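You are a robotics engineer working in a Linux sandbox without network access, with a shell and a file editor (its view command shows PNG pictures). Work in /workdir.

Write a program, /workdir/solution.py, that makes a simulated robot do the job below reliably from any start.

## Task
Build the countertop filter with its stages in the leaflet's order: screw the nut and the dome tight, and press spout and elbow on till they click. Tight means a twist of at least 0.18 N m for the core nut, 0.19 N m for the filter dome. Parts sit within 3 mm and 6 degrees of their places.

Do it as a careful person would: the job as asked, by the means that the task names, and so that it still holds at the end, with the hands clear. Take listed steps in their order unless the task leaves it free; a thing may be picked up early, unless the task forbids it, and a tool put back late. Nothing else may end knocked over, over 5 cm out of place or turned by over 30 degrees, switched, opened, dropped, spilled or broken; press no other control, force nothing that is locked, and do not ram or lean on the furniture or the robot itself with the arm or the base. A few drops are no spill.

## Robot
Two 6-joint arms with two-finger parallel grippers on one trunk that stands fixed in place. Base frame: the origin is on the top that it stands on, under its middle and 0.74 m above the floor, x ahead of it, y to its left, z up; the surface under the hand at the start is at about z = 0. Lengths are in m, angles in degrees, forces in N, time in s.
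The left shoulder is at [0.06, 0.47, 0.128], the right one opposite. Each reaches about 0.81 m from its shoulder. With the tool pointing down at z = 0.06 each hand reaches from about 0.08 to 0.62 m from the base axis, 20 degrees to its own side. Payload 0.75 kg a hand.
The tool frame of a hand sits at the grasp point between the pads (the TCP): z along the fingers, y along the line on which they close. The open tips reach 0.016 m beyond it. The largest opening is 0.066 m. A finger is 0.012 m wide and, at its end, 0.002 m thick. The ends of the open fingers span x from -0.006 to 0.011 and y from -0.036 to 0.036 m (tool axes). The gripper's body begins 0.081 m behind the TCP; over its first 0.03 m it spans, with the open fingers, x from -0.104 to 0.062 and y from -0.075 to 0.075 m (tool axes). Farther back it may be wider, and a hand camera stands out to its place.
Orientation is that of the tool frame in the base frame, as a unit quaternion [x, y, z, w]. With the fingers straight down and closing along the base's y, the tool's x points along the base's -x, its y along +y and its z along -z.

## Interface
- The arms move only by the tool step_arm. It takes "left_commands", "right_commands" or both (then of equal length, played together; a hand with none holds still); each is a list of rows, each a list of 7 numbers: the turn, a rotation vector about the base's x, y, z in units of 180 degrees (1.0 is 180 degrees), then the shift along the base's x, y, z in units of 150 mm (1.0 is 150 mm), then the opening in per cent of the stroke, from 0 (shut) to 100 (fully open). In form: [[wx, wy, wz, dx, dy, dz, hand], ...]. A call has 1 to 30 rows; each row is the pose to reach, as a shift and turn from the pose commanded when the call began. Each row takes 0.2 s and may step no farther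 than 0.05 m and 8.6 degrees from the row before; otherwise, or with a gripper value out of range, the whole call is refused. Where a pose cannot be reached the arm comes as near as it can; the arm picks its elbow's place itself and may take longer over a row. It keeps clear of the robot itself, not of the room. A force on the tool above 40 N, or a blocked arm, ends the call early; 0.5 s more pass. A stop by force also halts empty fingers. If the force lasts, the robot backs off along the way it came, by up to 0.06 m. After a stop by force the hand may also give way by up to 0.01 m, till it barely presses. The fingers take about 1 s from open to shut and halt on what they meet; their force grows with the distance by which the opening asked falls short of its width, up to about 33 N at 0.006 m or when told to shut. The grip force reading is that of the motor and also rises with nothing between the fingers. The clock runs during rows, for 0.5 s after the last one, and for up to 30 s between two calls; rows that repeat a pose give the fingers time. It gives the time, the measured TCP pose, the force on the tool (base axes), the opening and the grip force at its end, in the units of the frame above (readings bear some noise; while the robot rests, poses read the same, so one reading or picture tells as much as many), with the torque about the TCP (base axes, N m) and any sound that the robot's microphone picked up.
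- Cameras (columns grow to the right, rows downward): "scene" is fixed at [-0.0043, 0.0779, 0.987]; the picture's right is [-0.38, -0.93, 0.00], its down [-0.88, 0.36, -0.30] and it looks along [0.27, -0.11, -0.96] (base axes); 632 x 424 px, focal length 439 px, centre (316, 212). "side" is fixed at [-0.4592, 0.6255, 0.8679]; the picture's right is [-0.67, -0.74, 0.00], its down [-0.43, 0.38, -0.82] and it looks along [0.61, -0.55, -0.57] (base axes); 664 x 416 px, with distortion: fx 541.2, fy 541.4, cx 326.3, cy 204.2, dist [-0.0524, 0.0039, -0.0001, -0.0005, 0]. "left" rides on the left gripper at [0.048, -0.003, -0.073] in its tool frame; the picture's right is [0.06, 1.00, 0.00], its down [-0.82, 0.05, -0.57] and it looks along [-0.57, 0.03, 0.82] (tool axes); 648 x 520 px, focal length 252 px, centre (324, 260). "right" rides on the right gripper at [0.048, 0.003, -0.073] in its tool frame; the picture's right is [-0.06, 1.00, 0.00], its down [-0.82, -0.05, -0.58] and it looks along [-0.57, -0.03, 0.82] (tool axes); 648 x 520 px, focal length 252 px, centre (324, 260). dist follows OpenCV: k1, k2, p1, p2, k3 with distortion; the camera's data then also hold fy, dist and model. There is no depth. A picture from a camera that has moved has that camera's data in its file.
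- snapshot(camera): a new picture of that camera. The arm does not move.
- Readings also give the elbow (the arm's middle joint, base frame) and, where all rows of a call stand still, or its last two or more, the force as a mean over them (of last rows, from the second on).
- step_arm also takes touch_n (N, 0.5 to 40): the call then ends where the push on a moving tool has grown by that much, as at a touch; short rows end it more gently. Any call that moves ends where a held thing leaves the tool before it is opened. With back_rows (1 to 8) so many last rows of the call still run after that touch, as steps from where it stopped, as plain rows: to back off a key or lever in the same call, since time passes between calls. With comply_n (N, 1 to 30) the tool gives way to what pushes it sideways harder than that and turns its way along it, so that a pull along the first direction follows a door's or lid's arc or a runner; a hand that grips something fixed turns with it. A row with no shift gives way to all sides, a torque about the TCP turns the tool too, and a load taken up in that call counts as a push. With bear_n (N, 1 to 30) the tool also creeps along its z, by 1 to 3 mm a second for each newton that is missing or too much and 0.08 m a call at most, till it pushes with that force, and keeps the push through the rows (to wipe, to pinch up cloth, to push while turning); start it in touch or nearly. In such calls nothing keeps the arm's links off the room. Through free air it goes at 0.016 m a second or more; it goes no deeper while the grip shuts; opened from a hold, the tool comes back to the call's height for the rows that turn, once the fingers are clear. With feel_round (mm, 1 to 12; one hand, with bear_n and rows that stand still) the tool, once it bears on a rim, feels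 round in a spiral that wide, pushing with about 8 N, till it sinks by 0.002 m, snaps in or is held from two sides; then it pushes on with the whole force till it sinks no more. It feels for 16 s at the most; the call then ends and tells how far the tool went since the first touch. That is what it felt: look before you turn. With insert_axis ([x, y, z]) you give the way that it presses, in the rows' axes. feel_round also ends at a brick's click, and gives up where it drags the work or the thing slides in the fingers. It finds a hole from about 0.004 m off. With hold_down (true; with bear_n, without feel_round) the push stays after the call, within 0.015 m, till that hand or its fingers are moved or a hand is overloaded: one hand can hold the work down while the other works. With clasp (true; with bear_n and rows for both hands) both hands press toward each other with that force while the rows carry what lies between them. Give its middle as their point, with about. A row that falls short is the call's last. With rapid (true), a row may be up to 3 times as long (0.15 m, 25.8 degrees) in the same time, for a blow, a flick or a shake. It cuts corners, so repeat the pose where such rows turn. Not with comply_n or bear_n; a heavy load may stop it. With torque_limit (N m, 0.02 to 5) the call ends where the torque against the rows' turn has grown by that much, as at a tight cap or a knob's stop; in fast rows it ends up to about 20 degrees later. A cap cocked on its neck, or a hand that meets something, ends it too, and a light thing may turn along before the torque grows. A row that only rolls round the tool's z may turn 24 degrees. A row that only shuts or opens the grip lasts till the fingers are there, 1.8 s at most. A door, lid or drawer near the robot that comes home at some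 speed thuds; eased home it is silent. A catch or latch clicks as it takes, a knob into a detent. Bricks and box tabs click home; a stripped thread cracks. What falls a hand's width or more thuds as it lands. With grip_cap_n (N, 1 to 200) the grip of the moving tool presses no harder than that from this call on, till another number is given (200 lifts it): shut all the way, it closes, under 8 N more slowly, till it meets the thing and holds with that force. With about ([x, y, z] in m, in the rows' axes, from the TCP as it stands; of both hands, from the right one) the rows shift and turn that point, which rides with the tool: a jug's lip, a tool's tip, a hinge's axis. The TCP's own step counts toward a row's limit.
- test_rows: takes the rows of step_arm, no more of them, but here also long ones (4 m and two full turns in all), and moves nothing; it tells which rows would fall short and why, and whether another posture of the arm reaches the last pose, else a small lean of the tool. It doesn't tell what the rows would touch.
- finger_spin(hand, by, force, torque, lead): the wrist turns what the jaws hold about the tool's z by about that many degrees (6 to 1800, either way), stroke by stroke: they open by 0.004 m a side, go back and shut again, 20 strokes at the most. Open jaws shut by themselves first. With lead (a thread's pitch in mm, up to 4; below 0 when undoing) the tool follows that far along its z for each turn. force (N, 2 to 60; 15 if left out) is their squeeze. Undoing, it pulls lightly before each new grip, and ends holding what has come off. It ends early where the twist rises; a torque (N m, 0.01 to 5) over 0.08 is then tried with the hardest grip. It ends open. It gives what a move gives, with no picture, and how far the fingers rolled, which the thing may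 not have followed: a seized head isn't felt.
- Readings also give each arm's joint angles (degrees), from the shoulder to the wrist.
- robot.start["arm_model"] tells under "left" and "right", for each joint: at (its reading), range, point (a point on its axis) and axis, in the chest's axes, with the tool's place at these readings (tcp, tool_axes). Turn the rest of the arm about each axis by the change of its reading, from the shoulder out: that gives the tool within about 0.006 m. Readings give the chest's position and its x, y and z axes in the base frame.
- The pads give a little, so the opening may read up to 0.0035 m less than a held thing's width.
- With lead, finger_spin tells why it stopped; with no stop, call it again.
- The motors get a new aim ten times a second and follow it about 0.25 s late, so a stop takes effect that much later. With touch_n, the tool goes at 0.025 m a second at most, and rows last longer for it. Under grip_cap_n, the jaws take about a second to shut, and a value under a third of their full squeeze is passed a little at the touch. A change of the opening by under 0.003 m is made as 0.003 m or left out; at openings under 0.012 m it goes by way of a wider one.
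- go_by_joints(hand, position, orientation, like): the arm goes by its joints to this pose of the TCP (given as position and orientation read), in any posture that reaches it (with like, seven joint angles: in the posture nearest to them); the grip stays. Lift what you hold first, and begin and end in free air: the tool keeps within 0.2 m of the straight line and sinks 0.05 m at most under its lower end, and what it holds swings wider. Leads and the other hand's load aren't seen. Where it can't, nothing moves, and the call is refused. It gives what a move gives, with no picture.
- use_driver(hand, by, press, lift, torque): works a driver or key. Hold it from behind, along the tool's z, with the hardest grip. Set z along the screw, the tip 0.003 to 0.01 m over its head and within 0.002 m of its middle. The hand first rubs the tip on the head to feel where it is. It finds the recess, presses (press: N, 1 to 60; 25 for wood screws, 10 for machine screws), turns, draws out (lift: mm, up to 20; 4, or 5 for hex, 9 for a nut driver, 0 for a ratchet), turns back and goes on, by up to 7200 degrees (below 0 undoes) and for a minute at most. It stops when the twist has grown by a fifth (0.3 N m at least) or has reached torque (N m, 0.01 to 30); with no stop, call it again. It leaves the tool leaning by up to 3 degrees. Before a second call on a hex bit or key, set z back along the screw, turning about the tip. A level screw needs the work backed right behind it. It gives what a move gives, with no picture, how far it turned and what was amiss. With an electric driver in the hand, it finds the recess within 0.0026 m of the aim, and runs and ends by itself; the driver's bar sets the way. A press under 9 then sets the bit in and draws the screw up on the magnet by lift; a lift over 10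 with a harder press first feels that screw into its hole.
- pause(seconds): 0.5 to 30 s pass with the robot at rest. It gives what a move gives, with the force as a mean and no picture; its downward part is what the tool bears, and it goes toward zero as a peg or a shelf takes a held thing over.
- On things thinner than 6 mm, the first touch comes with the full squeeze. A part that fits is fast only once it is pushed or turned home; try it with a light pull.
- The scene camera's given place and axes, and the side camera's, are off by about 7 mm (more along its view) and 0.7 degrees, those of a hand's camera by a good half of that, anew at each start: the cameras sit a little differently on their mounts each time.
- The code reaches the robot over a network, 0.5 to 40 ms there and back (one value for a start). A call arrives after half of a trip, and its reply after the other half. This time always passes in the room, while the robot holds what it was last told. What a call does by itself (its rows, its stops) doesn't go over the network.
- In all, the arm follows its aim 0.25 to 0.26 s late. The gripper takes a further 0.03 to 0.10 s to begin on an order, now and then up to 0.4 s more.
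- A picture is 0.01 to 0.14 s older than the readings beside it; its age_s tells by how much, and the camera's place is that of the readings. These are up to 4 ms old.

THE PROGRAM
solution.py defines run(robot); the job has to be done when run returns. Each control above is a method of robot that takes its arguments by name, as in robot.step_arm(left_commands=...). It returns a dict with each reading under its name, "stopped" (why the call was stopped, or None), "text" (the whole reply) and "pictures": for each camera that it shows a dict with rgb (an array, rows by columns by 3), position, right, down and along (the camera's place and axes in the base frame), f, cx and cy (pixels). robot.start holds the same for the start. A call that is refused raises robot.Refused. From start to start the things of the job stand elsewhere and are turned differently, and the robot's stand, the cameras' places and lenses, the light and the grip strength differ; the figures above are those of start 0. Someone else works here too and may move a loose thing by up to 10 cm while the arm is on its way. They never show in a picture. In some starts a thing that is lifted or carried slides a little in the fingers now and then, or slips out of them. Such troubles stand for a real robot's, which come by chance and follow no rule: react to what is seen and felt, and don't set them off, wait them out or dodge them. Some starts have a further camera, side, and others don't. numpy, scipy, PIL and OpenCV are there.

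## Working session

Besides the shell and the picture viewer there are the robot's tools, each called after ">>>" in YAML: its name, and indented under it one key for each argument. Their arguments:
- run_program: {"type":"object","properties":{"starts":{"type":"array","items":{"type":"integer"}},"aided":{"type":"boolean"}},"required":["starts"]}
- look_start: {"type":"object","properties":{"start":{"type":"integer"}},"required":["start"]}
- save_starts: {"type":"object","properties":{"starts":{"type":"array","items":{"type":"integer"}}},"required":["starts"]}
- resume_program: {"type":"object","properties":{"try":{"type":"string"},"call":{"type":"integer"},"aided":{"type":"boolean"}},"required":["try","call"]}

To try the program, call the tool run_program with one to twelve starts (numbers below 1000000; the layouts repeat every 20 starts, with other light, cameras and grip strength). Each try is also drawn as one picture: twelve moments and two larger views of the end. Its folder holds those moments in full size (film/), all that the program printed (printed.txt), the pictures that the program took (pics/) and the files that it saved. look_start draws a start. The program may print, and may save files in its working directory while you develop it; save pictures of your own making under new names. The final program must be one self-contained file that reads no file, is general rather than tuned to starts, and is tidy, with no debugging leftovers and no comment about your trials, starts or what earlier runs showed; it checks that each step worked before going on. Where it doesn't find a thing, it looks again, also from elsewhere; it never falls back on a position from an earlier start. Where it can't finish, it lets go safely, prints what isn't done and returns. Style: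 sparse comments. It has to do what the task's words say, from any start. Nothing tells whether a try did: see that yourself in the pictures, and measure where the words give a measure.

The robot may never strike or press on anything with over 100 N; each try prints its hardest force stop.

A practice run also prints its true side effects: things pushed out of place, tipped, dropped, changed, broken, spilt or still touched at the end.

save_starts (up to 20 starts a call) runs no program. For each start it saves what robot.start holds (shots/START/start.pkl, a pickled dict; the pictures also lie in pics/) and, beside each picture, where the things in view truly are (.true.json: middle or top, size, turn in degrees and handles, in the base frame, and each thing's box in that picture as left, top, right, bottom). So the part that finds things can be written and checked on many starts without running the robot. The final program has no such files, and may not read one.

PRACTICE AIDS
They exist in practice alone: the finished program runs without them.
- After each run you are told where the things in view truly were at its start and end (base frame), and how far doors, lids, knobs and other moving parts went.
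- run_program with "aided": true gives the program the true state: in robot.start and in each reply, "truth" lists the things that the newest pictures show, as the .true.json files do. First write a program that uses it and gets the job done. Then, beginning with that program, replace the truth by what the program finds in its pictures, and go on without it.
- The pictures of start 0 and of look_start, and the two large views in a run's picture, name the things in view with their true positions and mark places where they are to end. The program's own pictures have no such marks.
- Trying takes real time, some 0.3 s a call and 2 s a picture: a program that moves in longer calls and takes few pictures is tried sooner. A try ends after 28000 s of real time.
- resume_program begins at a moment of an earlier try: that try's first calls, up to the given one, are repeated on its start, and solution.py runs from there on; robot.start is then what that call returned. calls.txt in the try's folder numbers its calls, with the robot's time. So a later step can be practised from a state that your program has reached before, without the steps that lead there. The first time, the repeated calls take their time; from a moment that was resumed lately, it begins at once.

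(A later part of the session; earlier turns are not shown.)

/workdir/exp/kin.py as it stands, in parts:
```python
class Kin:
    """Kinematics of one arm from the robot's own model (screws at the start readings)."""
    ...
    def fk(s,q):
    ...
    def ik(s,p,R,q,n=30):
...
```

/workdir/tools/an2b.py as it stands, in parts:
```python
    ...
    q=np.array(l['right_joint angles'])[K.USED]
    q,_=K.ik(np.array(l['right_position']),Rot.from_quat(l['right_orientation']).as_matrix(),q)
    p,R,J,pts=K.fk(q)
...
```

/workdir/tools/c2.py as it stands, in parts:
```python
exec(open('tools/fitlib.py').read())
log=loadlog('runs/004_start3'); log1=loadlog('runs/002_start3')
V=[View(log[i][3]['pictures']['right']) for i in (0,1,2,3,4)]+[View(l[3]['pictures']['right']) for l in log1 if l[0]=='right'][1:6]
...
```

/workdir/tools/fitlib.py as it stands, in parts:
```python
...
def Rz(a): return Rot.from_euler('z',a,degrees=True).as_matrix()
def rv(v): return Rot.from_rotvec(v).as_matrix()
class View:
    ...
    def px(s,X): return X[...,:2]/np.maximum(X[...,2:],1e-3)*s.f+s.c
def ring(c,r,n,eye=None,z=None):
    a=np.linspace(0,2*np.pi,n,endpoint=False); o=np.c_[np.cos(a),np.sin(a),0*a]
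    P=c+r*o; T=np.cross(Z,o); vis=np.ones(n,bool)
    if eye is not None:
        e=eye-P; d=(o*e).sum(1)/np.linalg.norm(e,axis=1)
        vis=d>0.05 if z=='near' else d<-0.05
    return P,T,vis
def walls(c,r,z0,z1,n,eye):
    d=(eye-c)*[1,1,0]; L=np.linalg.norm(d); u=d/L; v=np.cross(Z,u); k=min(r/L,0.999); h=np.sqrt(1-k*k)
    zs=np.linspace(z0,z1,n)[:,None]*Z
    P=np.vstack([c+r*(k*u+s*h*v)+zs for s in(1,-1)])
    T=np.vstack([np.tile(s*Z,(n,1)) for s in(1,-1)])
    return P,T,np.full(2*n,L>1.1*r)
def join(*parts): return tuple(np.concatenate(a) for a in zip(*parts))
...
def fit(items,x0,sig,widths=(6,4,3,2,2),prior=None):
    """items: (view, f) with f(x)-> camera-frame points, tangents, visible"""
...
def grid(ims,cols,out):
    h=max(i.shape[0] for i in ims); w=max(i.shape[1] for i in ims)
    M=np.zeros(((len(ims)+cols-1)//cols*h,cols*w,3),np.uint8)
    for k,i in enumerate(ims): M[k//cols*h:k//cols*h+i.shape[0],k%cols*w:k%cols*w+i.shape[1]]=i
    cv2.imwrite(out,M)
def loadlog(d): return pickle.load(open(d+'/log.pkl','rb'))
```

>>> run_program:
  starts: [0,1,16,9]
  aided: true

```text
start 0: the program ran to its end; ended at 68 s after 70 calls; force stops 0; side effects: none; picture: runs/005_start0/film.png
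truly, at the start (base frame, m): filter base middle [0.24, -0.061, 0.082], turned 132.0 degrees; core seal middle [0.297, 0.189, 0.014], turned 87.0 degrees; sediment stage middle [0.344, 0.121, 0.014], turned 87.0 degrees; alloy stage middle [0.261, 0.256, 0.014], turned 87.0 degrees; carbon stage middle [0.417, 0.182, 0.014], turned 87.0 degrees; mineral stage middle [0.254, 0.126, 0.014], turned 87.0 degrees; stone stage middle [0.351, 0.251, 0.014], turned 87.0 degrees; pressure plate middle [0.216, -0.244, 0.016], turned 93.0 degrees; core nut middle [0.219, -0.309, 0.011], turned -87.0 degrees; filter dome middle [0.371, -0.251, 0.086], turned -87.0 degrees; spout middle [0.349, -0.362, 0.075], turned -87.0 degrees; inlet elbow middle [0.258, -0.373, 0.021], turned -87.0 degrees; stage tray middle [0.342, 0.186, 0.007], turned -93.0 degrees; countertop filter leaflet middle [0.595, -0.055, 0.133], turned -90.0 degrees; dome tray middle [0.304, -0.304, 0.016], turned -87.0 degrees; red tea towel middle [0.336, 0.425, 0.022], its own corners [[0.377, 0.407, 0.001], [0.431, 0.338, 0.044], [0.276, 0.401, 0.001], [0.337, 0.542, 0.001]], 21% lying open
truly, at the end (base frame, m): filter base middle [0.24, -0.061, 0.082], turned 132.0 degrees; core seal middle [0.297, 0.189, 0.014], turned 87.0 degrees; sediment stage middle [0.344, 0.121, 0.014], turned 87.0 degrees; alloy stage middle [0.261, 0.256, 0.014], turned 87.0 degrees; carbon stage middle [0.417, 0.182, 0.014], turned 87.0 degrees; mineral stage middle [0.254, 0.126, 0.014], turned 87.0 degrees; stone stage middle [0.351, 0.251, 0.014], turned 87.0 degrees; pressure plate middle [0.216, -0.244, 0.016], turned 93.0 degrees; core nut middle [0.219, -0.309, 0.011], turned -87.0 degrees; filter dome middle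 [0.371, -0.251, 0.086], turned -87.0 degrees; spout middle [0.349, -0.362, 0.075], turned -87.0 degrees; inlet elbow middle [0.258, -0.373, 0.021], turned -87.0 degrees; dome tray middle [0.304, -0.304, 0.016], turned -87.0 degrees; red tea towel middle [0.336, 0.425, 0.022], its own corners [[0.377, 0.407, 0.001], [0.431, 0.338, 0.044], [0.276, 0.401, 0.001], [0.337, 0.542, 0.001]], 21% lying open; stage tray middle [0.342, 0.186, 0.007], turned -93.0 degrees

start 1: the program ran to its end; ended at 64 s after 70 calls; force stops 0; side effects: none; picture: runs/005_start1/film.png
truly, at the start (base frame, m): filter base middle [0.337, -0.115, 0.082], turned -154.0 degrees; core seal middle [0.285, 0.145, 0.014], turned 90.0 degrees; sediment stage middle [0.335, 0.08, 0.014], turned 90.0 degrees; alloy stage middle [0.245, 0.21, 0.014], turned 90.0 degrees; carbon stage middle [0.405, 0.145, 0.014], turned 90.0 degrees; mineral stage middle [0.245, 0.08, 0.014], turned 90.0 degrees; stone stage middle [0.335, 0.21, 0.014], turned 90.0 degrees; pressure plate middle [0.23, -0.3, 0.016], turned 95.0 degrees; core nut middle [0.236, -0.365, 0.011], turned -85.0 degrees; filter dome middle [0.385, -0.3, 0.086], turned -85.0 degrees; spout middle [0.368, -0.413, 0.075], turned -84.0 degrees; inlet elbow middle [0.277, -0.427, 0.021], turned -85.0 degrees; stage tray middle [0.33, 0.145, 0.007], turned -90.0 degrees; countertop filter leaflet middle [0.587, -0.102, 0.133], turned -91.0 degrees; dome tray middle [0.32, -0.357, 0.016], turned -85.0 degrees; red tea towel middle [0.336, 0.375, 0.022], its own corners [[0.376, 0.357, 0.001], [0.431, 0.288, 0.044], [0.276, 0.351, 0.001], [0.336, 0.492, 0.001]], 21% lying open
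truly, at the end (base frame, m): filter base middle [0.337, -0.115, 0.082], turned -154.0 degrees; core seal middle [0.285, 0.145, 0.014], turned 90.0 degrees; sediment stage middle [0.335, 0.08, 0.014], turned 90.0 degrees; alloy stage middle [0.245, 0.21, 0.014], turned 90.0 degrees; carbon stage middle [0.405, 0.145, 0.014], turned 90.0 degrees; mineral stage middle [0.245, 0.08, 0.014], turned 90.0 degrees; stone stage middle [0.335, 0.21, 0.014], turned 90.0 degrees; pressure plate middle [0.23, -0.3, 0.016], turned 95.0 degrees; core nut middle [0.236, -0.365, 0.011], turned -85.0 degrees; filter dome middle [0.385, -0.3, 0.086], turned -85.0 degrees; spout middle [0.368, -0.413, 0.075], turned -84.0 degrees; inlet elbow middle [0.277, -0.427, 0.021], turned -85.0 degrees; dome tray middle [0.32, -0.357, 0.016], turned -85.0 degrees; red tea towel middle [0.336, 0.375, 0.022], its own corners [[0.376, 0.357, 0.001], [0.431, 0.288, 0.044], [0.276, 0.351, 0.001], [0.336, 0.492, 0.001]], 21% lying open; stage tray middle [0.33, 0.145, 0.007], turned -90.0 degrees

start 16: the program ran to its end; ended at 65 s after 70 calls; force stops 0; side effects: none; picture: runs/005_start16/film.png
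truly, at the start (base frame, m): filter base middle [0.375, -0.056, 0.082], turned 97.0 degrees; core seal middle [0.287, 0.183, 0.014], turned 90.0 degrees; sediment stage middle [0.338, 0.118, 0.014], turned 90.0 degrees; alloy stage middle [0.247, 0.247, 0.014], turned 90.0 degrees; carbon stage middle [0.407, 0.183, 0.014], turned 90.0 degrees; mineral stage middle [0.248, 0.117, 0.014], turned 90.0 degrees; stone stage middle [0.337, 0.248, 0.014], turned 90.0 degrees; pressure plate middle [0.23, -0.253, 0.016], turned 90.0 degrees; core nut middle [0.229, -0.318, 0.011], turned -90.0 degrees; filter dome middle [0.385, -0.269, 0.086], turned -90.0 degrees; spout middle [0.356, -0.379, 0.075], turned -90.0 degrees; inlet elbow middle [0.264, -0.384, 0.021], turned -90.0 degrees; stage tray middle [0.332, 0.183, 0.007], turned -90.0 degrees; dome tray middle [0.314, -0.318, 0.016], turned -90.0 degrees; countertop filter leaflet middle [0.59, 0.018, 0.133], turned -89.0 degrees; red tea towel middle [0.336, 0.425, 0.022], its own corners [[0.377, 0.407, 0.001], [0.431, 0.338, 0.044], [0.276, 0.401, 0.001], [0.337, 0.542, 0.001]], 21% lying open
truly, at the end (base frame, m): filter base middle [0.375, -0.056, 0.082], turned 97.0 degrees; core seal middle [0.287, 0.183, 0.014], turned 90.0 degrees; sediment stage middle [0.338, 0.118, 0.014], turned 90.0 degrees; alloy stage middle [0.247, 0.247, 0.014], turned 90.0 degrees; carbon stage middle [0.407, 0.183, 0.014], turned 90.0 degrees; mineral stage middle [0.248, 0.117, 0.014], turned 90.0 degrees; stone stage middle [0.337, 0.248, 0.014], turned 90.0 degrees; pressure plate middle [0.23, -0.253, 0.016], turned 90.0 degrees; core nut middle [0.229, -0.318, 0.011], turned -90.0 degrees; filter dome middle [0.385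, -0.269, 0.086], turned -90.0 degrees; spout middle [0.356, -0.379, 0.075], turned -90.0 degrees; inlet elbow middle [0.264, -0.384, 0.021], turned -90.0 degrees; dome tray middle [0.314, -0.318, 0.016], turned -90.0 degrees; red tea towel middle [0.336, 0.425, 0.022], its own corners [[0.377, 0.407, 0.001], [0.431, 0.338, 0.044], [0.276, 0.401, 0.001], [0.337, 0.542, 0.001]], 21% lying open; stage tray middle [0.332, 0.183, 0.007], turned -90.0 degrees

start 9: the program ran to its end; ended at 66 s after 70 calls; force stops 0; side effects: none; picture: runs/005_start9/film.png
truly, at the start (base frame, m): filter base middle [0.3, -0.057, 0.082], turned 130.0 degrees; core seal middle [0.298, 0.198, 0.014], turned 91.0 degrees; sediment stage middle [0.35, 0.134, 0.014], turned 91.0 degrees; alloy stage middle [0.257, 0.262, 0.014], turned 91.0 degrees; carbon stage middle [0.418, 0.2, 0.014], turned 91.0 degrees; mineral stage middle [0.26, 0.132, 0.014], turned 91.0 degrees; stone stage middle [0.347, 0.264, 0.014], turned 91.0 degrees; pressure plate middle [0.244, -0.247, 0.016], turned 91.0 degrees; core nut middle [0.245, -0.312, 0.011], turned -89.0 degrees; filter dome middle [0.399, -0.259, 0.086], turned -89.0 degrees; spout middle [0.373, -0.37, 0.075], turned -89.0 degrees; inlet elbow middle [0.281, -0.377, 0.021], turned -89.0 degrees; countertop filter leaflet middle [0.595, -0.055, 0.133], turned -90.0 degrees; stage tray middle [0.343, 0.199, 0.007], turned -89.0 degrees; dome tray middle [0.33, -0.311, 0.016], turned -89.0 degrees; red tea towel middle [0.336, 0.425, 0.022], its own corners [[0.377, 0.407, 0.001], [0.431, 0.338, 0.044], [0.276, 0.401, 0.001], [0.337, 0.542, 0.001]], 21% lying open
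truly, at the end (base frame, m): filter base middle [0.3, -0.057, 0.082], turned 130.0 degrees; core seal middle [0.298, 0.198, 0.014], turned 91.0 degrees; sediment stage middle [0.35, 0.134, 0.014], turned 91.0 degrees; alloy stage middle [0.257, 0.262, 0.014], turned 91.0 degrees; carbon stage middle [0.418, 0.2, 0.014], turned 91.0 degrees; mineral stage middle [0.26, 0.132, 0.014], turned 91.0 degrees; stone stage middle [0.347, 0.264, 0.014], turned 91.0 degrees; pressure plate middle [0.244, -0.247, 0.016], turned 91.0 degrees; core nut middle [0.245, -0.312, 0.011], turned -89.0 degrees; filter dome middle [0.399, -0.259, 0.086], turned -89.0 degrees; spout middle [0.373, -0.37, 0.075], turned -89.0 degrees; inlet elbow middle [0.281, -0.377, 0.021], turned -89.0 degrees; dome tray middle [0.33, -0.311, 0.016], turned -89.0 degrees; red tea towel middle [0.336, 0.425, 0.022], its own corners [[0.377, 0.407, 0.001], [0.431, 0.338, 0.044], [0.276, 0.401, 0.001], [0.337, 0.542, 0.001]], 21% lying open; stage tray middle [0.343, 0.199, 0.007], turned -89.0 degrees
```

```bash
cd /workdir; cat >> tools/fitlib.py <<'E'
def mount(h):
    s=1 if h=='left' else -1
    R=Rot.from_matrix(np.array([[0.06*s,0.9982,0],[-0.8175,0.049*s,-0.574],[-0.574,0.0345*s,0.8182]]).T).as_matrix()
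    return R,np.array([0.0477,-0.0029*s,-0.0726])
FG=np.array([[7.98,0.44,16.7],[-1.82,-0.03,15.35],[-23.08,6.05,-44.35],[15.77,18.62,-22.11]])/1e3
FG=(FG-[0.0477,0,-0.0726])@rv([0,np.radians(0.45),0]).T+[0.0477,0,-0.0726]
def seg(a,b,n,lo=0.05,hi=0.95):
    u=np.linspace(lo,hi,n)[:,None]; return a+u*(b-a),np.tile((b-a)/np.linalg.norm(b-a),(n,1)),np.ones(n,bool)
def fingers(G,o):
    out=[]
    for s in(1,-1):
        A,B,C,D=(G+[0,o/2,0])*[1,s,1]
        if s>0: out+=[seg(A,B,6,.2,.8),seg(B,C,20),seg(D,A,16,0.25,0.95)]
        else: out+=[seg(B,A,6,.2,.8),seg(C,B,20),seg(A,D,16,0.05,0.75)]
    return join(*out)
def calib_mount(v,h,o=0.066):
    R,t=mount(h); P,T,vis=fingers(FG,o)
    g=cv2.GaussianBlur(np.log(v.img.max(2)+15),(0,0),1.6); gx=cv2.Sobel(g,cv2.CV_32F,1,0)/8; gy=cv2.Sobel(g,cv2.CV_32F,0,1)/8
    a=np.arange(-0.009,0.0091,0.00075); d=np.stack(np.meshgrid(a,a,np.arange(-0.02,0.0201,0.001)),-1).reshape(-1,3)
    C=(P-t)@R; uv=v.px(C); tt=v.px(C+1e-4*T@R)-uv; tt/=np.linalg.norm(tt,axis=1)[:,None]; n=tt[:,::-1]*[1,-1]
    uv=v.px(C[None]-d[:,None]); u=np.clip(uv[...,0].round().astype(int),0,647); w=np.clip(uv[...,1].round().astype(int),0,519)
    s=np.tanh(-(gx[w,u]*n[:,0]+gy[w,u]*n[:,1])/0.1).mean(1)
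    def f(y): R1=rv(y[:3])@R; return (P-t-y[3:])@R1,T@R1,vis
    x,sd,info,q=fit([(v,f)],np.r_[0,0,0,R@d[s.argmax()]],[.005]*3+[.004]*3,widths=(5,3,2,2),prior=np.zeros(6))
    return rv(x[:3])@R,t+x[3:],q
def finger_mask(v,M,o):
    m=np.zeros((520,648),np.uint8)
    for s in(1,-1):
        A,B,C,D=v.px(((FG+[0,o/2,0])*[1,s,1]-M[1])@M[0]); e=D+(D-A)*3; c=C+(C-B)*3
        cv2.fillPoly(m,[np.array([A,B,c,(324+s*900,900),(324+s*900,D[1]-15),D]).astype(int)],1)
    v.free=cv2.dilate(m,np.ones((7,7),np.uint8))==0
def slab(hx,hy,rc,z0,z1,rho,eye):
    P=[];N=[]
    for k,(sx,sy) in enumerate([(1,1),(-1,1),(-1,-1),(1,-1)]):
        c=np.array([sx*(hx-rc),sy*(hy-rc),0])
        for a in np.radians(90*k+np.linspace(10,80,6)): n=np.array([np.cos(a),np.sin(a),0]); P.append(c+rc*n); N.append(n)
        a=np.radians(90*k+90); n=np.array([np.cos(a),np.sin(a),0]); c2=c*([-1,1,1] if k%2==0 else [1,-1,1])
        for u in np.linspace(0,1,24 if k%2==0 else 14): P.append(c+(c2-c)*u+rc*n); N.append(n)
    P,N=np.array(P),np.array(N)
    out=((eye-P)*N).sum(1); C=P-rho*N; C[:,2]=np.where(out>0,z0+rho,z1-rho)
    a=((eye-C)*N).sum(1); b=eye[2]-C[:,2]; L=np.hypot(a,b)
    m=(b/L)[:,None]*N-(a/L)[:,None]*Z
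    return C+rho*m,np.cross(Z,N),np.abs(out)>0.01
def base_c(eye):
    o=np.zeros(3)
    parts=[slab(.085,.06,.0257,.0022,.024,.0026,eye),ring(.0366*Z,.025,30),ring(.024*Z,.025,30,eye,'near'),
      walls(o,.0058,0.06,0.144,16,eye),walls(o,.0037,0.151,0.161,4,eye),ring(0.164*Z,.0032,10,eye,'far')]
    for s in(1,-1):
        c=s*np.array([.062,-.02,0])
        parts+=[ring(c+.0294*Z,.0104,20,eye,'far'),ring(c+.024*Z,.0104,20,eye,'near'),ring(c+.0433*Z,.0026,10)]
    return join(*parts)
def disc_c(r,h,hole,eye):
    return join(ring(0*Z,r,48),ring(-h*Z,r,48,eye,'near'),ring(0*Z,hole,16))
DISC={'core seal':(.019,.004,.0065,.016),'pressure plate':(.021,.008,.0065,.02),'core nut':(.014,.014,.0042,.018)}
for n in 'sediment alloy carbon mineral stone'.split(): DISC[n+' stage']=(.022,.02,.0065,.024)
E
cat > tools/c5.py <<'E'
exec(open('tools/fitlib.py').read()); exec(open('exp/kin.py').read())
from scipy.optimize import least_squares
OUT={}
for S in (0,1,16,9):
    d=f'runs/005_start{S}'; log=loadlog(d); st=pickle.load(open(d+'/start.pkl','rb'))
    T={t['name']:t for t in st['truth']}
    for h in('left','right'):
        M=calib_mount(View(st['pictures'][h]),h); K=Kin(st['arm_model'][h],np.array([0,0,.128])); rows=[]
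        for c,tag,l,r in log:
            if c!=h: continue
            v=View(r['pictures'][h]); finger_mask(v,M,0.066)
            p=np.array(l[h+'_position']); Rn,tn=mount(h); R=v.R@Rn.T
            def cam(x): Rt=rv(x[:3])@R; return Rt@M[0],p+x[3:6]+Rt@M[1]
            bx=[t for t in r['truth'] if t['name'] in list(DISC)+['inlet elbow'] and t['box'][0]>1 and t['box'][1]>1 and t['box'][2]<646 and t['box'][3]<518]
            def res(x):
                Rc,tc=cam(x); o=[x[:3]/0.05,x[3:]/0.004]
                for t in bx:
                    if t['name'] in DISC:
                        a,hh,_,top=DISC[t['name']]; cc=np.r_[t['centre'][:2],top]
                        u=v.px((np.vstack([ring(cc,a,24)[0],ring(cc-hh*Z,a,24)[0]])-tc)@Rc); o.append(((u.min(0)+u.max(0))/2-(np.array(t['box'][:2])+t['box'][2:])/2)/2)
                return np.concatenate(o)
            x0=least_squares(res,np.zeros(6),loss='soft_l1').x
            if len(bx)<2 and rows: x0=rows[-1][1].copy()
            B=np.r_[T['filter base']['centre'][:2],0]; RB=Rz(T['filter base']['yaw'])
            def f(x):
                Rc,tc=cam(x)
                if tag=='base':
                    P,Tn,vis=base_c(RB.T@(tc-B)); return (P@RB.T+B-tc)@Rc,Tn@RB.T@Rc,vis
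                out=[]
                for n,(a,hh,ho,top) in DISC.items():
                    cc=np.r_[T[n]['centre'][:2],top]; P,Tn,vis=disc_c(a,hh,ho,tc-cc); out.append(((P+cc-tc)@Rc,Tn@Rc,vis))
                return join(*out)
            try: x,sd,info,q=fit([(v,f)],x0,[.05]*3+[.01]*3,widths=(10,7,5,3,2,2))
            except Exception as e: continue
            qj=K.ik(p,R,np.array(l[h+'_joint angles'])[K.USED])[0]
            rows.append((qj,x,sd,q,tag))
        OUT[S,h]=(K,rows)
        print(S,h,'mount q',round(M[2],2))
        if S in(0,16):
          for qj,x,sd,q,tag in rows: print('  ',tag[:8].ljust(8),qj.round(0),np.degrees(x[:3]),(x[3:]*1e3).round(1),round(q,2),np.degrees(sd[:2]).max().round(2))
pickle.dump({k:(v[0].__dict__,v[1]) for k,v in OUT.items()},open('v/err.pkl','wb'))
E
python3 tools/c5.py
```

```text
Traceback (most recent call last):
  File "/workdir/tools/c5.py", line 14, in <module>
    bx=[t for t in r['truth'] if t['name'] in list(DISC)+['inlet elbow'] and t['box'][0]>1 and t['box'][1]>1 and t['box'][2]<646 and t['box'][3]<518]
                                                                             ~^^^^^^^
KeyError: 'box'
```

```bash
cd /workdir; python3 - <<'E'
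import pickle
log=pickle.load(open('runs/005_start0/log.pkl','rb'))
print(log[3][3]['truth'][:2])
E
ls runs/005_start0/pics | head -20
```

```text
[{'name': 'filter base', 'centre': [0.24, -0.061, 0.082], 'size': [0.17, 0.12, 0.164], 'yaw': 132.0, 'tilt': 0, 'foot_top_z': [0.0, 0.164]}, {'name': 'core seal', 'centre': [0.297, 0.189, 0.014], 'size': [0.038, 0.038, 0.004], 'yaw': 87.0, 'tilt': 0, 'foot_top_z': [0.012, 0.016]}]
000_left.json
000_left.png
000_right.json
000_right.png
000_scene.json
000_scene.png
000_side.json
000_side.png
006_scene.json
006_scene.png
007_side.json
007_side.png
011_left.json
011_left.png
013_left.json
013_left.png
015_left.json
015_left.png
017_left.json
017_left.png
```

```bash
cd /workdir; cat >> tools/fitlib.py <<'E'
def tensor(v,blur):
    g=cv2.GaussianBlur(v.img,(0,0),blur); gx=cv2.Sobel(g,cv2.CV_32F,1,0)/8; gy=cv2.Sobel(g,cv2.CV_32F,0,1)/8
    k=(blur*2.5/(g.mean(2)+25))**2
    return np.dstack([(gx*gx).sum(2)*k,(gx*gy).sum(2)*k,(gy*gy).sum(2)*k])*v.free[...,None]
def search(v,f,x0,sig,n=6000,blurs=(4,2.5,1.5)):
    rng=np.random.default_rng(0); x=np.array(x0,float); sig=np.array(sig,float); H,W=v.free.shape
    for b in blurs:
        S=tensor(v,b); P,T,vis=f(x); uv=v.px(P); t=v.px(P+1e-4*T)-uv; t/=np.linalg.norm(t,axis=1)[:,None]+1e-12
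        ok=vis&(P[:,2]>0.01)&(uv[:,0]>0)&(uv[:,0]<W)&(uv[:,1]>0)&(uv[:,1]<H)
        J=np.stack([(v.px(f(x+1e-2*sig[k]*np.eye(len(x))[k])[0])-uv)[ok]*1e2 for k in range(len(x))])
        d=rng.normal(size=(n,len(x))); d[0]=0
        u=uv[ok]+np.tensordot(d,J,1); i=np.clip(u[...,0].round().astype(int),0,W-1); j=np.clip(u[...,1].round().astype(int),0,H-1)
        s=S[j,i]; nx,ny=t[ok,1],-t[ok,0]
        e=s[...,0]*nx*nx+2*s[...,1]*nx*ny+s[...,2]*ny*ny; e=np.maximum(2*e-s[...,0]-s[...,2],0)
        sc=(e/(e+0.3**2)).mean(1); x=x+d[sc.argmax()]*sig; sig=sig*0.35
    return x
E
python3 - <<'E'
import re
s=open('tools/c5.py').read()
a=s.index("            bx=["); b=s.index("            B=np.r_")
s=s[:a]+"            x0=rows[-1][1].copy() if rows else np.zeros(6)\n"+s[b:]
s=s.replace("try: x,sd,info,q=fit([(v,f)],x0,[.05]*3+[.01]*3,widths=(10,7,5,3,2,2))","try: x,sd,info,q=fit([(v,f)],search(v,f,x0,[.04]*3+[.004]*3),[.05]*3+[.01]*3,widths=(7,5,3,2,2))")
open('tools/c5.py','w').write(s)
E
time python3 tools/c5.py
```

```text
0 left mount q 0.99
   base     [ 71.  45.  17.  -0. 118.  -1.] [-0.27 -1.68  0.78] [-0.1 -6.9 -4.1] 0.76 0.13
   base     [ 66.  50.  11.  -0. 119.  -5.] [-0.31 -1.8   0.78] [ 0.  -5.8 -3.6] 0.81 0.29
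   base     [ 78.  48.  16.  -0. 116.   6.] [-0.4  -1.7   0.72] [-0.7 -7.  -4.5] 0.82 0.21
   base     [ 78.  48.  16.  -0. 116.   6.] [-0.3  -1.63  0.74] [-0.5 -7.4 -4.4] 0.82 0.21
   base     [ 77.  49.  13.   0. 117.  -2.] [-0.39 -1.78  0.78] [-1.  -6.6 -4.8] 0.82 0.19
   base     [ 77.  53.   6.   0. 121.  -2.] [-0.41 -1.74  0.76] [-1.1 -6.4 -4.6] 0.81 0.18
   base     [ 76.  51.  11.   0. 118.  -2.] [-0.36 -1.71  0.75] [-0.7 -6.6 -4.7] 0.8 0.17
   base     [71. 13. 83.  0. 55. -0.] [-0.09 -1.67 -0.12] [-1.  -5.4 -1.5] 0.73 0.11
   base     [ 71.   9. 104.  -0.  32.   0.] [-0.17 -1.56 -0.63] [-2.5 -3.7 -0.7] 0.78 0.09
   base     [71. 22. 62. -0. 86.  0.] [-0.08 -1.75  0.18] [ 0.5 -6.8 -3. ] 0.72 0.12
   core sea [ 50.   5. 108.   0.  66.  -0.] [ 0.74 -2.2  -0.27] [ 0.1 -2.4 -1.2] 0.72 0.13
   sediment [50. 21. 87.  0. 73. -0.] [ 0.15 -2.37 -0.28] [ 0.3 -2.1 -1.5] 0.75 0.15
   alloy st [ 48.  -6. 122.  -0.  64.  -0.] [ 0.58 -1.69 -0.36] [ 0.2 -0.8  0.1] 0.72 0.12
   carbon s [39. 22. 85.  0. 73. -0.] [ 0.99 -2.19 -0.16] [ 0.7 -1.8  0.2] 0.76 0.24
0 right mount q 1.0
   base     [66. 10. 75. -1. 95. -1.] [-1.19 -0.72  0.76] [ 2.8 -2.   1.3] 0.8 0.11
   base     [75. 12. 75. -0. 92.  8.] [-1.06 -1.12  0.74] [ 2.7 -1.9  0.8] 0.86 0.23
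   base     [58. 12. 77.  0. 92. -8.] [-1.38 -0.5   0.83] [ 3.  -1.4  1. ] 0.86 0.3
   base     [ 66.  18.  69.   1.  93. -60.] [-1.28 -0.56  0.74] [ 2.8 -1.9  0.7] 0.84 0.1
   base     [67. 19. 68. -1. 95. 60.] [-1.24 -0.85  0.76] [ 2.7 -1.6  1.2] 0.89 0.09
   base     [66. 19. 67.  1. 96.  1.] [-1.09 -0.85  0.78] [ 2.4 -2.3  1. ] 0.89 0.11
   base     [66. 18. 71.  0. 91. -1.] [-1.19 -0.75  0.84] [ 2.5 -1.8  1. ] 0.9 0.08
   base     [ 66. -10. 109.   0.  50.  -1.] [-1.38 -0.71  0.96] [ 2.6 -0.2  0.2] 0.85 0.11
   base     [ 66. -11. 128.  -0.  28.   0.] [-1.37 -0.64  1.37] [ 1.4  0.9 -0.3] 0.86 0.1
   base     [66. -1. 94. -0. 77. -0.] [-1.27 -0.74  0.9 ] [ 3.4 -1.5  0.9] 0.88 0.11
   filter d [36.  4. 85.  0. 91.  0.] [ 5.58 -1.44 -5.46] [-5.4  8.2  9.3] 0.22 0.64
   spout    [21. -9. 99. -0. 90.  0.] [ 10.2   -4.28 -13.25] [-4.9  5.8  8.6] 0.22 1.03
   inlet el [ 27. -22. 137.  -0.  65.   1.] [ 6.5  -0.67 -6.73] [-5.5 -5.6 12.1] 0.16 2.02
   core nut [ 44. -19. 136.   0.  64.  -1.] [ 0.72 -5.5   5.1 ] [-6.6 -1.1 16.7] 0.27 0.25
   pressure [ 55. -10. 126.   0.  64.  -1.] [-1.29 -4.42 11.22] [-2.8 -1.5  4.5] 0.35 0.13
1 left mount q 1.0
1 right mount q 0.96
16 left mount q 0.98
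   base     [ 58.  44.  18.  -0. 118.  -2.] [ 1.61 -1.32  0.92] [ 1.  -1.6 -1.6] 0.84 0.15
   base     [ 58.  45.  17.  -0. 119.  -2.] [ 1.66 -1.33  1.04] [ 0.6 -1.9 -1.5] 0.82 0.15
   base     [ 58.  45.  17.  -0. 118.  -2.] [ 1.58 -1.37  1.  ] [ 0.9 -1.7 -1.6] 0.82 0.15
   base     [ 58.  45.  16.  -0. 118.  -1.] [ 1.66 -1.37  0.98] [ 0.6 -1.9 -1.6] 0.86 0.15
   base     [ 58.  45.  17.  -0. 118.  -2.] [ 1.66 -1.39  0.94] [ 0.5 -1.7 -1.6] 0.85 0.15
   base     [ 58.  45.  16.  -0. 118.  -2.] [ 1.64 -1.35  0.94] [ 0.7 -1.7 -1.8] 0.85 0.14
   base     [ 58.  46.  17.  -0. 118.  -2.] [ 1.58 -1.36  0.91] [ 0.7 -1.5 -1.8] 0.85 0.16
   base     [59. 25. 66. -0. 60.  0.] [ 1.65 -1.49 -0.38] [ 0.3 -2.1 -1.9] 0.84 0.11
   base     [59. 18. 91.  0. 36. -0.] [ 1.57 -1.36 -1.06] [-1.1 -2.  -2.5] 0.86 0.09
   base     [59. 38. 33.  0. 98.  0.] [ 1.58 -1.53  0.51] [ 1.4 -1.9 -1.7] 0.83 0.14
   core sea [ 52.   5. 108.  -0.  66.  -1.] [ 2.43 -2.43 -0.71] [ 0.9 -0.  -0.9] 0.68 0.14
   sediment [52. 21. 87.  0. 72.  0.] [ 2.09 -1.64 -0.32] [ 2.4  0.6 -1.3] 0.68 0.22
   alloy st [ 50.  -6. 122.   0.  64.  -0.] [ 2.44 -1.12 -0.58] [1.8 1.  2.1] 0.65 0.12
   carbon s [40. 21. 87.  0. 73. -0.] [ 2.27 -1.57 -0.33] [1.1 1.4 0.4] 0.69 0.22
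16 right mount q 1.0
   base     [ 53.  27.  49.  -0. 104.  -1.] [-1.39  0.96 -0.55] [ 2.3 -5.9  0.6] 0.84 0.11
   base     [ 60.  30.  49.  -0. 102.   7.] [-1.49  0.68 -0.63] [ 2.9 -6.1  0.4] 0.87 0.26
   base     [ 46.  30.  49.   0. 101.  -7.] [-1.64  1.11 -0.62] [ 1.3 -4.   1.4] 0.81 0.25
   base     [ 52.  40.  33.   1. 109. -60.] [-1.93  0.95 -0.62] [ 1.  -4.5  0.1] 0.78 0.22
   base     [ 53.  42.  29.  -1. 112.  59.] [-1.53  0.21 -0.81] [ 0.2 -5.4  0.6] 0.86 0.13
   base     [ 53.  42.  29.   1. 110.   1.] [-1.22  0.78 -0.61] [ 1.3 -6.5  0.3] 0.83 0.17
   base     [ 53.  37.  40.   0. 104.  -0.] [-1.33  0.93 -0.57] [ 1.9 -5.8  0.6] 0.87 0.19
   base     [53.  4. 93. -0. 53. -0.] [-1.34  1.27 -0.42] [ 2.9 -4.1 -2.6] 0.8 0.09
   base     [ 53.   2. 113.   0.  29.  -1.] [-1.25  1.39 -0.02] [ 2.8 -3.5 -3.5] 0.82 0.08
   base     [52. 13. 76. -0. 81.  0.] [-2.79  2.17 -0.87] [ 4.2 -2.4  6.7] 0.74 0.13
   filter d [32.  5. 83.  0. 92.  0.] [ 3.13 -3.38 -8.23] [ 4.3 -4.5  9. ] 0.26 1.41
   inlet el [ 23. -21. 137.  -0.  64.   0.] [ 0.16 -2.96 -2.24] [-9.2 -5.2 17.3] 0.39 0.99
   core nut [ 41. -19. 136.   0.  64.  -0.] [ 4.24 -2.15  2.93] [ -2.  -12.2  -1.6] 0.43 0.89
   pressure [ 52.  -9. 126.  -0.  64.  -0.] [ 3.41 -4.44  4.9 ] [-10.  -13.4   2.3] 0.25 0.24
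9 left mount q 0.99
9 right mount q 1.0<string>:146: RuntimeWarning: Mean of empty slice.
numpy/_core/_methods.py:136: RuntimeWarning: invalid value encountered in divide
  ret = um.true_divide(

real	0m52.516s
user	1m16.893s
sys	0m5.595s
```

```bash
cd /workdir; cat > tools/c6.py <<'E'
exec(open('tools/fitlib.py').read())
log=loadlog('runs/004_start3'); st=pickle.load(open('shots/3/start.pkl','rb'))
M=calib_mount(View(st['pictures']['left']),'left'); Rn,tn=mount('left'); ims=[]
for i in (5,6,7):
    c,tag,l,r=log[i]; v=View(r['pictures']['left']); R=v.R@Rn.T; Rc=R@M[0]; tc=np.array(l['left_position'])+R@M[1]
    p=np.array(l['right_position']); a=np.arange(-0.13,0.13,0.0004); b=np.arange(0.2,-0.04,-0.0004)
    X=p+a[None,:,None]*[1,0,0]+b[:,None,None]*Z
    u=v.px((X-tc)@Rc).astype(np.float32); im=cv2.remap(v.rgb[...,::-1],u[...,0],u[...,1],cv2.INTER_CUBIC)
    im=(255*(im/255.)**0.6).astype(np.uint8)
    for k in range(-12,13,2): x=int((k/100+0.13)/0.0004); cv2.line(im,(x,0),(x,600),(0,255,0) if k else (0,0,255),1); cv2.putText(im,str(k),(x+2,595),0,0.4,(255,0,0))
    for k in range(-2,20,2): y=int((0.2-k/100)/0.0004); cv2.line(im,(0,y),(650,y),(0,255,0) if k else (0,0,255),1); cv2.putText(im,str(k),(2,y-2),0,0.4,(255,0,0))
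    ims.append(im)
grid(ims[:2],2,'v/a.png')
E
python3 tools/c6.py
```

```text
(no output)
```

View /workdir/v/a.png

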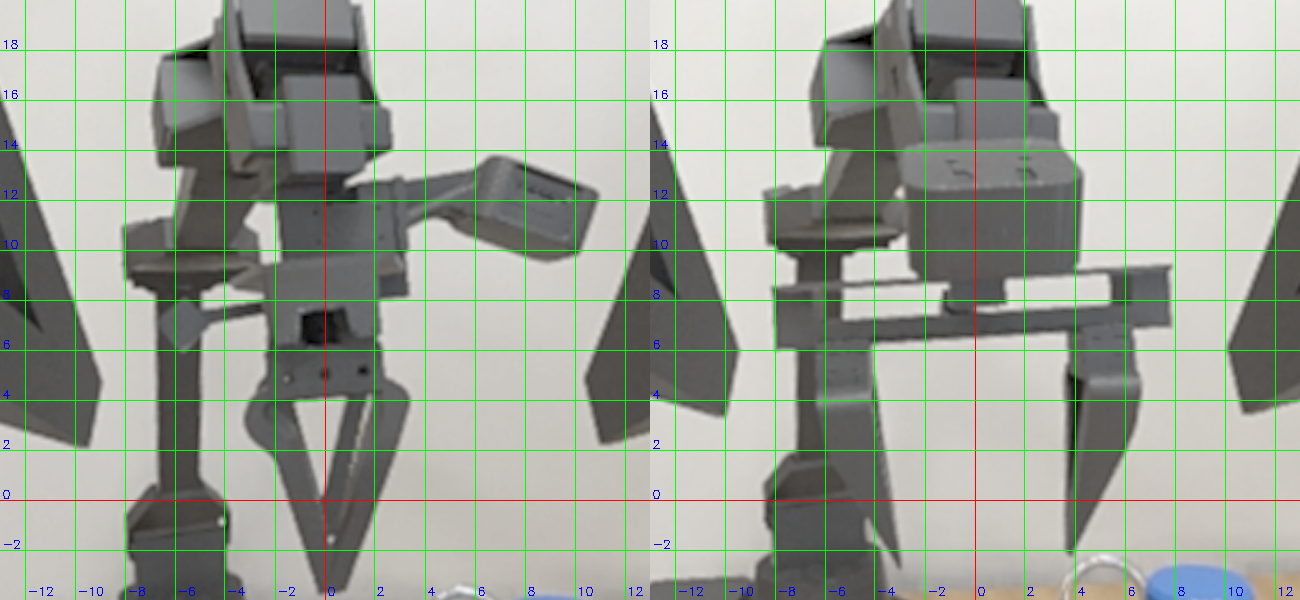

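```bash
cd /workdir; cat > tools/c7.py <<'E'
exec(open('tools/fitlib.py').read()); exec(open('exp/kin.py').read())
from scipy.optimize import least_squares
O=pickle.load(open('v/err.pkl','rb'))
for k,(kd,rows) in O.items():
    K=Kin.__new__(Kin); K.__dict__=kd
    rows=[r for r in rows if r[3]>0.64 and np.degrees(r[2][:2]).max()<0.35]
    for flex in (0,1):
        def res(x,pr=True):
            o=[]
            for q,e,sd,_,tag in rows:
                p,R,J,pts=K.fk(q)
                dq=x[:6].copy()
                if flex:
                    m=np.array([0,0,0.5,0.3,0.4,0.3]); 
                    tau=np.array([sum(m[i]*np.cross(pts[i]-pts[j],[0,0,-9.8])@J[3:,j] for i in range(j,6))+0.3*np.cross(p-pts[j],[0,0,-9.8])@J[3:,j] for j in range(6)])
                    dq=dq+tau*np.array([0,x[12],x[13],x[14],x[14],0])
                d=J@np.radians(dq); d[:3]+=R@x[9:12]*1e-3
                if tag=='base': d[:2]+=x[6:8]*1e-3; d[5]+=np.radians(x[8]); 
                o.append(np.r_[np.degrees(d[3:]-e[:3])/0.2,(d[:3]-e[3:])*1e3/0.7])
            o=np.array(o)
            return np.r_[o.ravel(),x[:6]/2,x[6:9]/0.3,x[9:12]/1,x[12:]/1] if pr else o*([.2]*3+[.7]*3)
        r=least_squares(res,np.zeros(15),loss='soft_l1'); o=res(r.x,False)
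        print(k,len(rows),'dq',r.x[:6],'tcp',r.x[9:12],'flex',r.x[12:] if flex else '','rms',np.sqrt(np.median(o**2,0))*1.48)
E
python3 tools/c7.py
```

```text
(0, 'left') 14 dq [ 0.41  0.45  0.29 -1.8  -1.5   0.69] tcp [ 0.85 -3.79 -1.73] flex  rms [0.15 0.11 0.1  0.36 0.61 1.35]
(0, 'left') 14 dq [ 0.37 -0.71  0.44 -1.8  -1.45  0.66] tcp [ 0.37 -4.1  -0.33] flex [0.12 0.01 0.3 ] rms [0.24 0.13 0.1  0.39 0.46 0.44]
(0, 'right') 10 dq [ 0.14  0.53 -0.96 -1.18  1.28 -0.32] tcp [ 0.18 -0.08  0.13] flex  rms [0.08 0.17 0.04 0.3  0.27 0.37]
(0, 'right') 10 dq [ 0.14  0.78 -0.63 -1.18  1.27 -0.29] tcp [ 0.14 -0.08  0.17] flex [-0.04 -0.1   0.15] rms [0.07 0.13 0.04 0.27 0.3  0.14]
(1, 'left') 14 dq [-1.27 -0.16 -0.29  3.4   1.34  2.99] tcp [-0.44  3.18 -0.38] flex  rms [0.11 0.18 0.11 0.35 0.28 0.11]
(1, 'left') 14 dq [-1.27  0.1  -0.22  3.39  1.33  2.98] tcp [-0.19  3.13 -0.76] flex [-0.02 -0.04 -0.05] rms [0.12 0.18 0.11 0.36 0.27 0.08]
(1, 'right') 11 dq [ 0.02  1.04 -1.11 -1.65  2.17 -0.59] tcp [-0.72 -0.31 -0.59] flex  rms [0.1  0.16 0.05 0.52 0.36 0.7 ]
(1, 'right') 11 dq [-0.    1.67 -1.27 -1.64  2.14 -0.57] tcp [-0.57 -0.31 -0.93] flex [-0.09  0.02  0.07] rms [0.09 0.16 0.06 0.63 0.62 0.31]
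(16, 'left') 14 dq [ 0.53  0.43 -0.17 -2.41  0.39  0.83] tcp [-1.43 -2.41 -1.39] flex  rms [0.12 0.15 0.09 0.36 0.35 0.2 ]
(16, 'left') 14 dq [ 0.55  0.52 -0.38 -2.41  0.38  0.84] tcp [-1.47 -2.32 -1.62] flex [-0.01  0.06 -0.29] rms [0.14 0.13 0.09 0.36 0.38 0.18]
(16, 'right') 10 dq [-0.31  0.75 -1.13 -0.22  2.15  0.74] tcp [-0.23 -1.27 -1.34] flex  rms [0.28 0.09 0.08 0.35 0.71 0.48]
(16, 'right') 10 dq [-0.32  1.46 -1.08 -0.2   2.11  0.7 ] tcp [-0.14 -1.23 -1.29] flex [-0.1  -0.03  0.17] rms [0.25 0.08 0.08 0.32 0.86 0.38]
(9, 'left') 14 dq [-0.01 -0.81  0.86  0.65 -1.38 -1.2 ] tcp [-0.72 -0.15  0.92] flex  rms [0.09 0.26 0.12 0.27 0.24 0.24]
(9, 'left') 14 dq [-0.01 -0.91  1.09  0.65 -1.4  -1.2 ] tcp [-0.73 -0.12  0.91] flex [ 0.01 -0.06 -0.01] rms [0.1  0.25 0.12 0.27 0.21 0.15]
(9, 'right') 10 dq [-0.17 -0.5   0.66  1.55 -1.3   0.67] tcp [-0.19  0.46  0.62] flex  rms [0.16 0.08 0.04 0.29 0.58 0.58]
(9, 'right') 10 dq [-0.17 -0.92  1.56  1.55 -1.25  0.65] tcp [-0.21  0.45  1.06] flex [ 0.06 -0.26  0.44] rms [0.17 0.09 0.04 0.3  0.57 0.38]
```

```bash
cd /workdir; cat > tools/c8.py <<'E'
exec(open('tools/fitlib.py').read())
import json,collections
C=collections.defaultdict(list)
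for s in range(20):
    st=pickle.load(open(f'shots/{s}/start.pkl','rb'))
    for cam in('scene','left','right'):
        im=st['pictures'][cam]['rgb'].astype(float)
        for t in json.load(open(f'shots/{s}/pics/000_{cam}.true.json'))['things']:
            if t['name'] in DISC:
                l,tp,r,b=t['box']
                if l<12 or tp<12 or r>im.shape[1]-12 or b>(410 if cam=='scene' else 200): continue
                yy,xx=np.mgrid[:im.shape[0],:im.shape[1]]; d=np.hypot((xx+.5-(l+r)/2)/(r-l)*2,(yy+.5-(tp+b)/2)/(b-tp)*2)
                a=np.median(im[(d>0.4)&(d<0.7)],0); o=np.median(im[(d>1.3)&(d<1.6)],0)
                if o[2]>o[0]+10 and o[2]>80: C[t['name']].append(np.r_[a,o])
f=lambda c:np.c_[np.log((c[:,0]+10)/(c[:,1]+10)),np.log((c[:,2]+10)/(c[:,1]+10)),np.log(c[:,1]+10)]
for n,c in C.items():
    c=np.array(c); a=f(c[:,:3]); o=f(c[:,3:])
    print(n.ljust(15),len(c),'rgb',np.median(c,0),'abs',np.percentile(a,[3,50,97],0).T.ravel(),'rel',np.percentile(a-o,[3,50,97],0).T.ravel())
print(np.percentile(o,[3,50,97],0).T.ravel())
E
python3 tools/c8.py
```

```text
Traceback (most recent call last):
  File "/workdir/tools/c8.py", line 10, in <module>
    l,tp,r,b=t['box']
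             ~^^^^^^^
KeyError: 'box'
```

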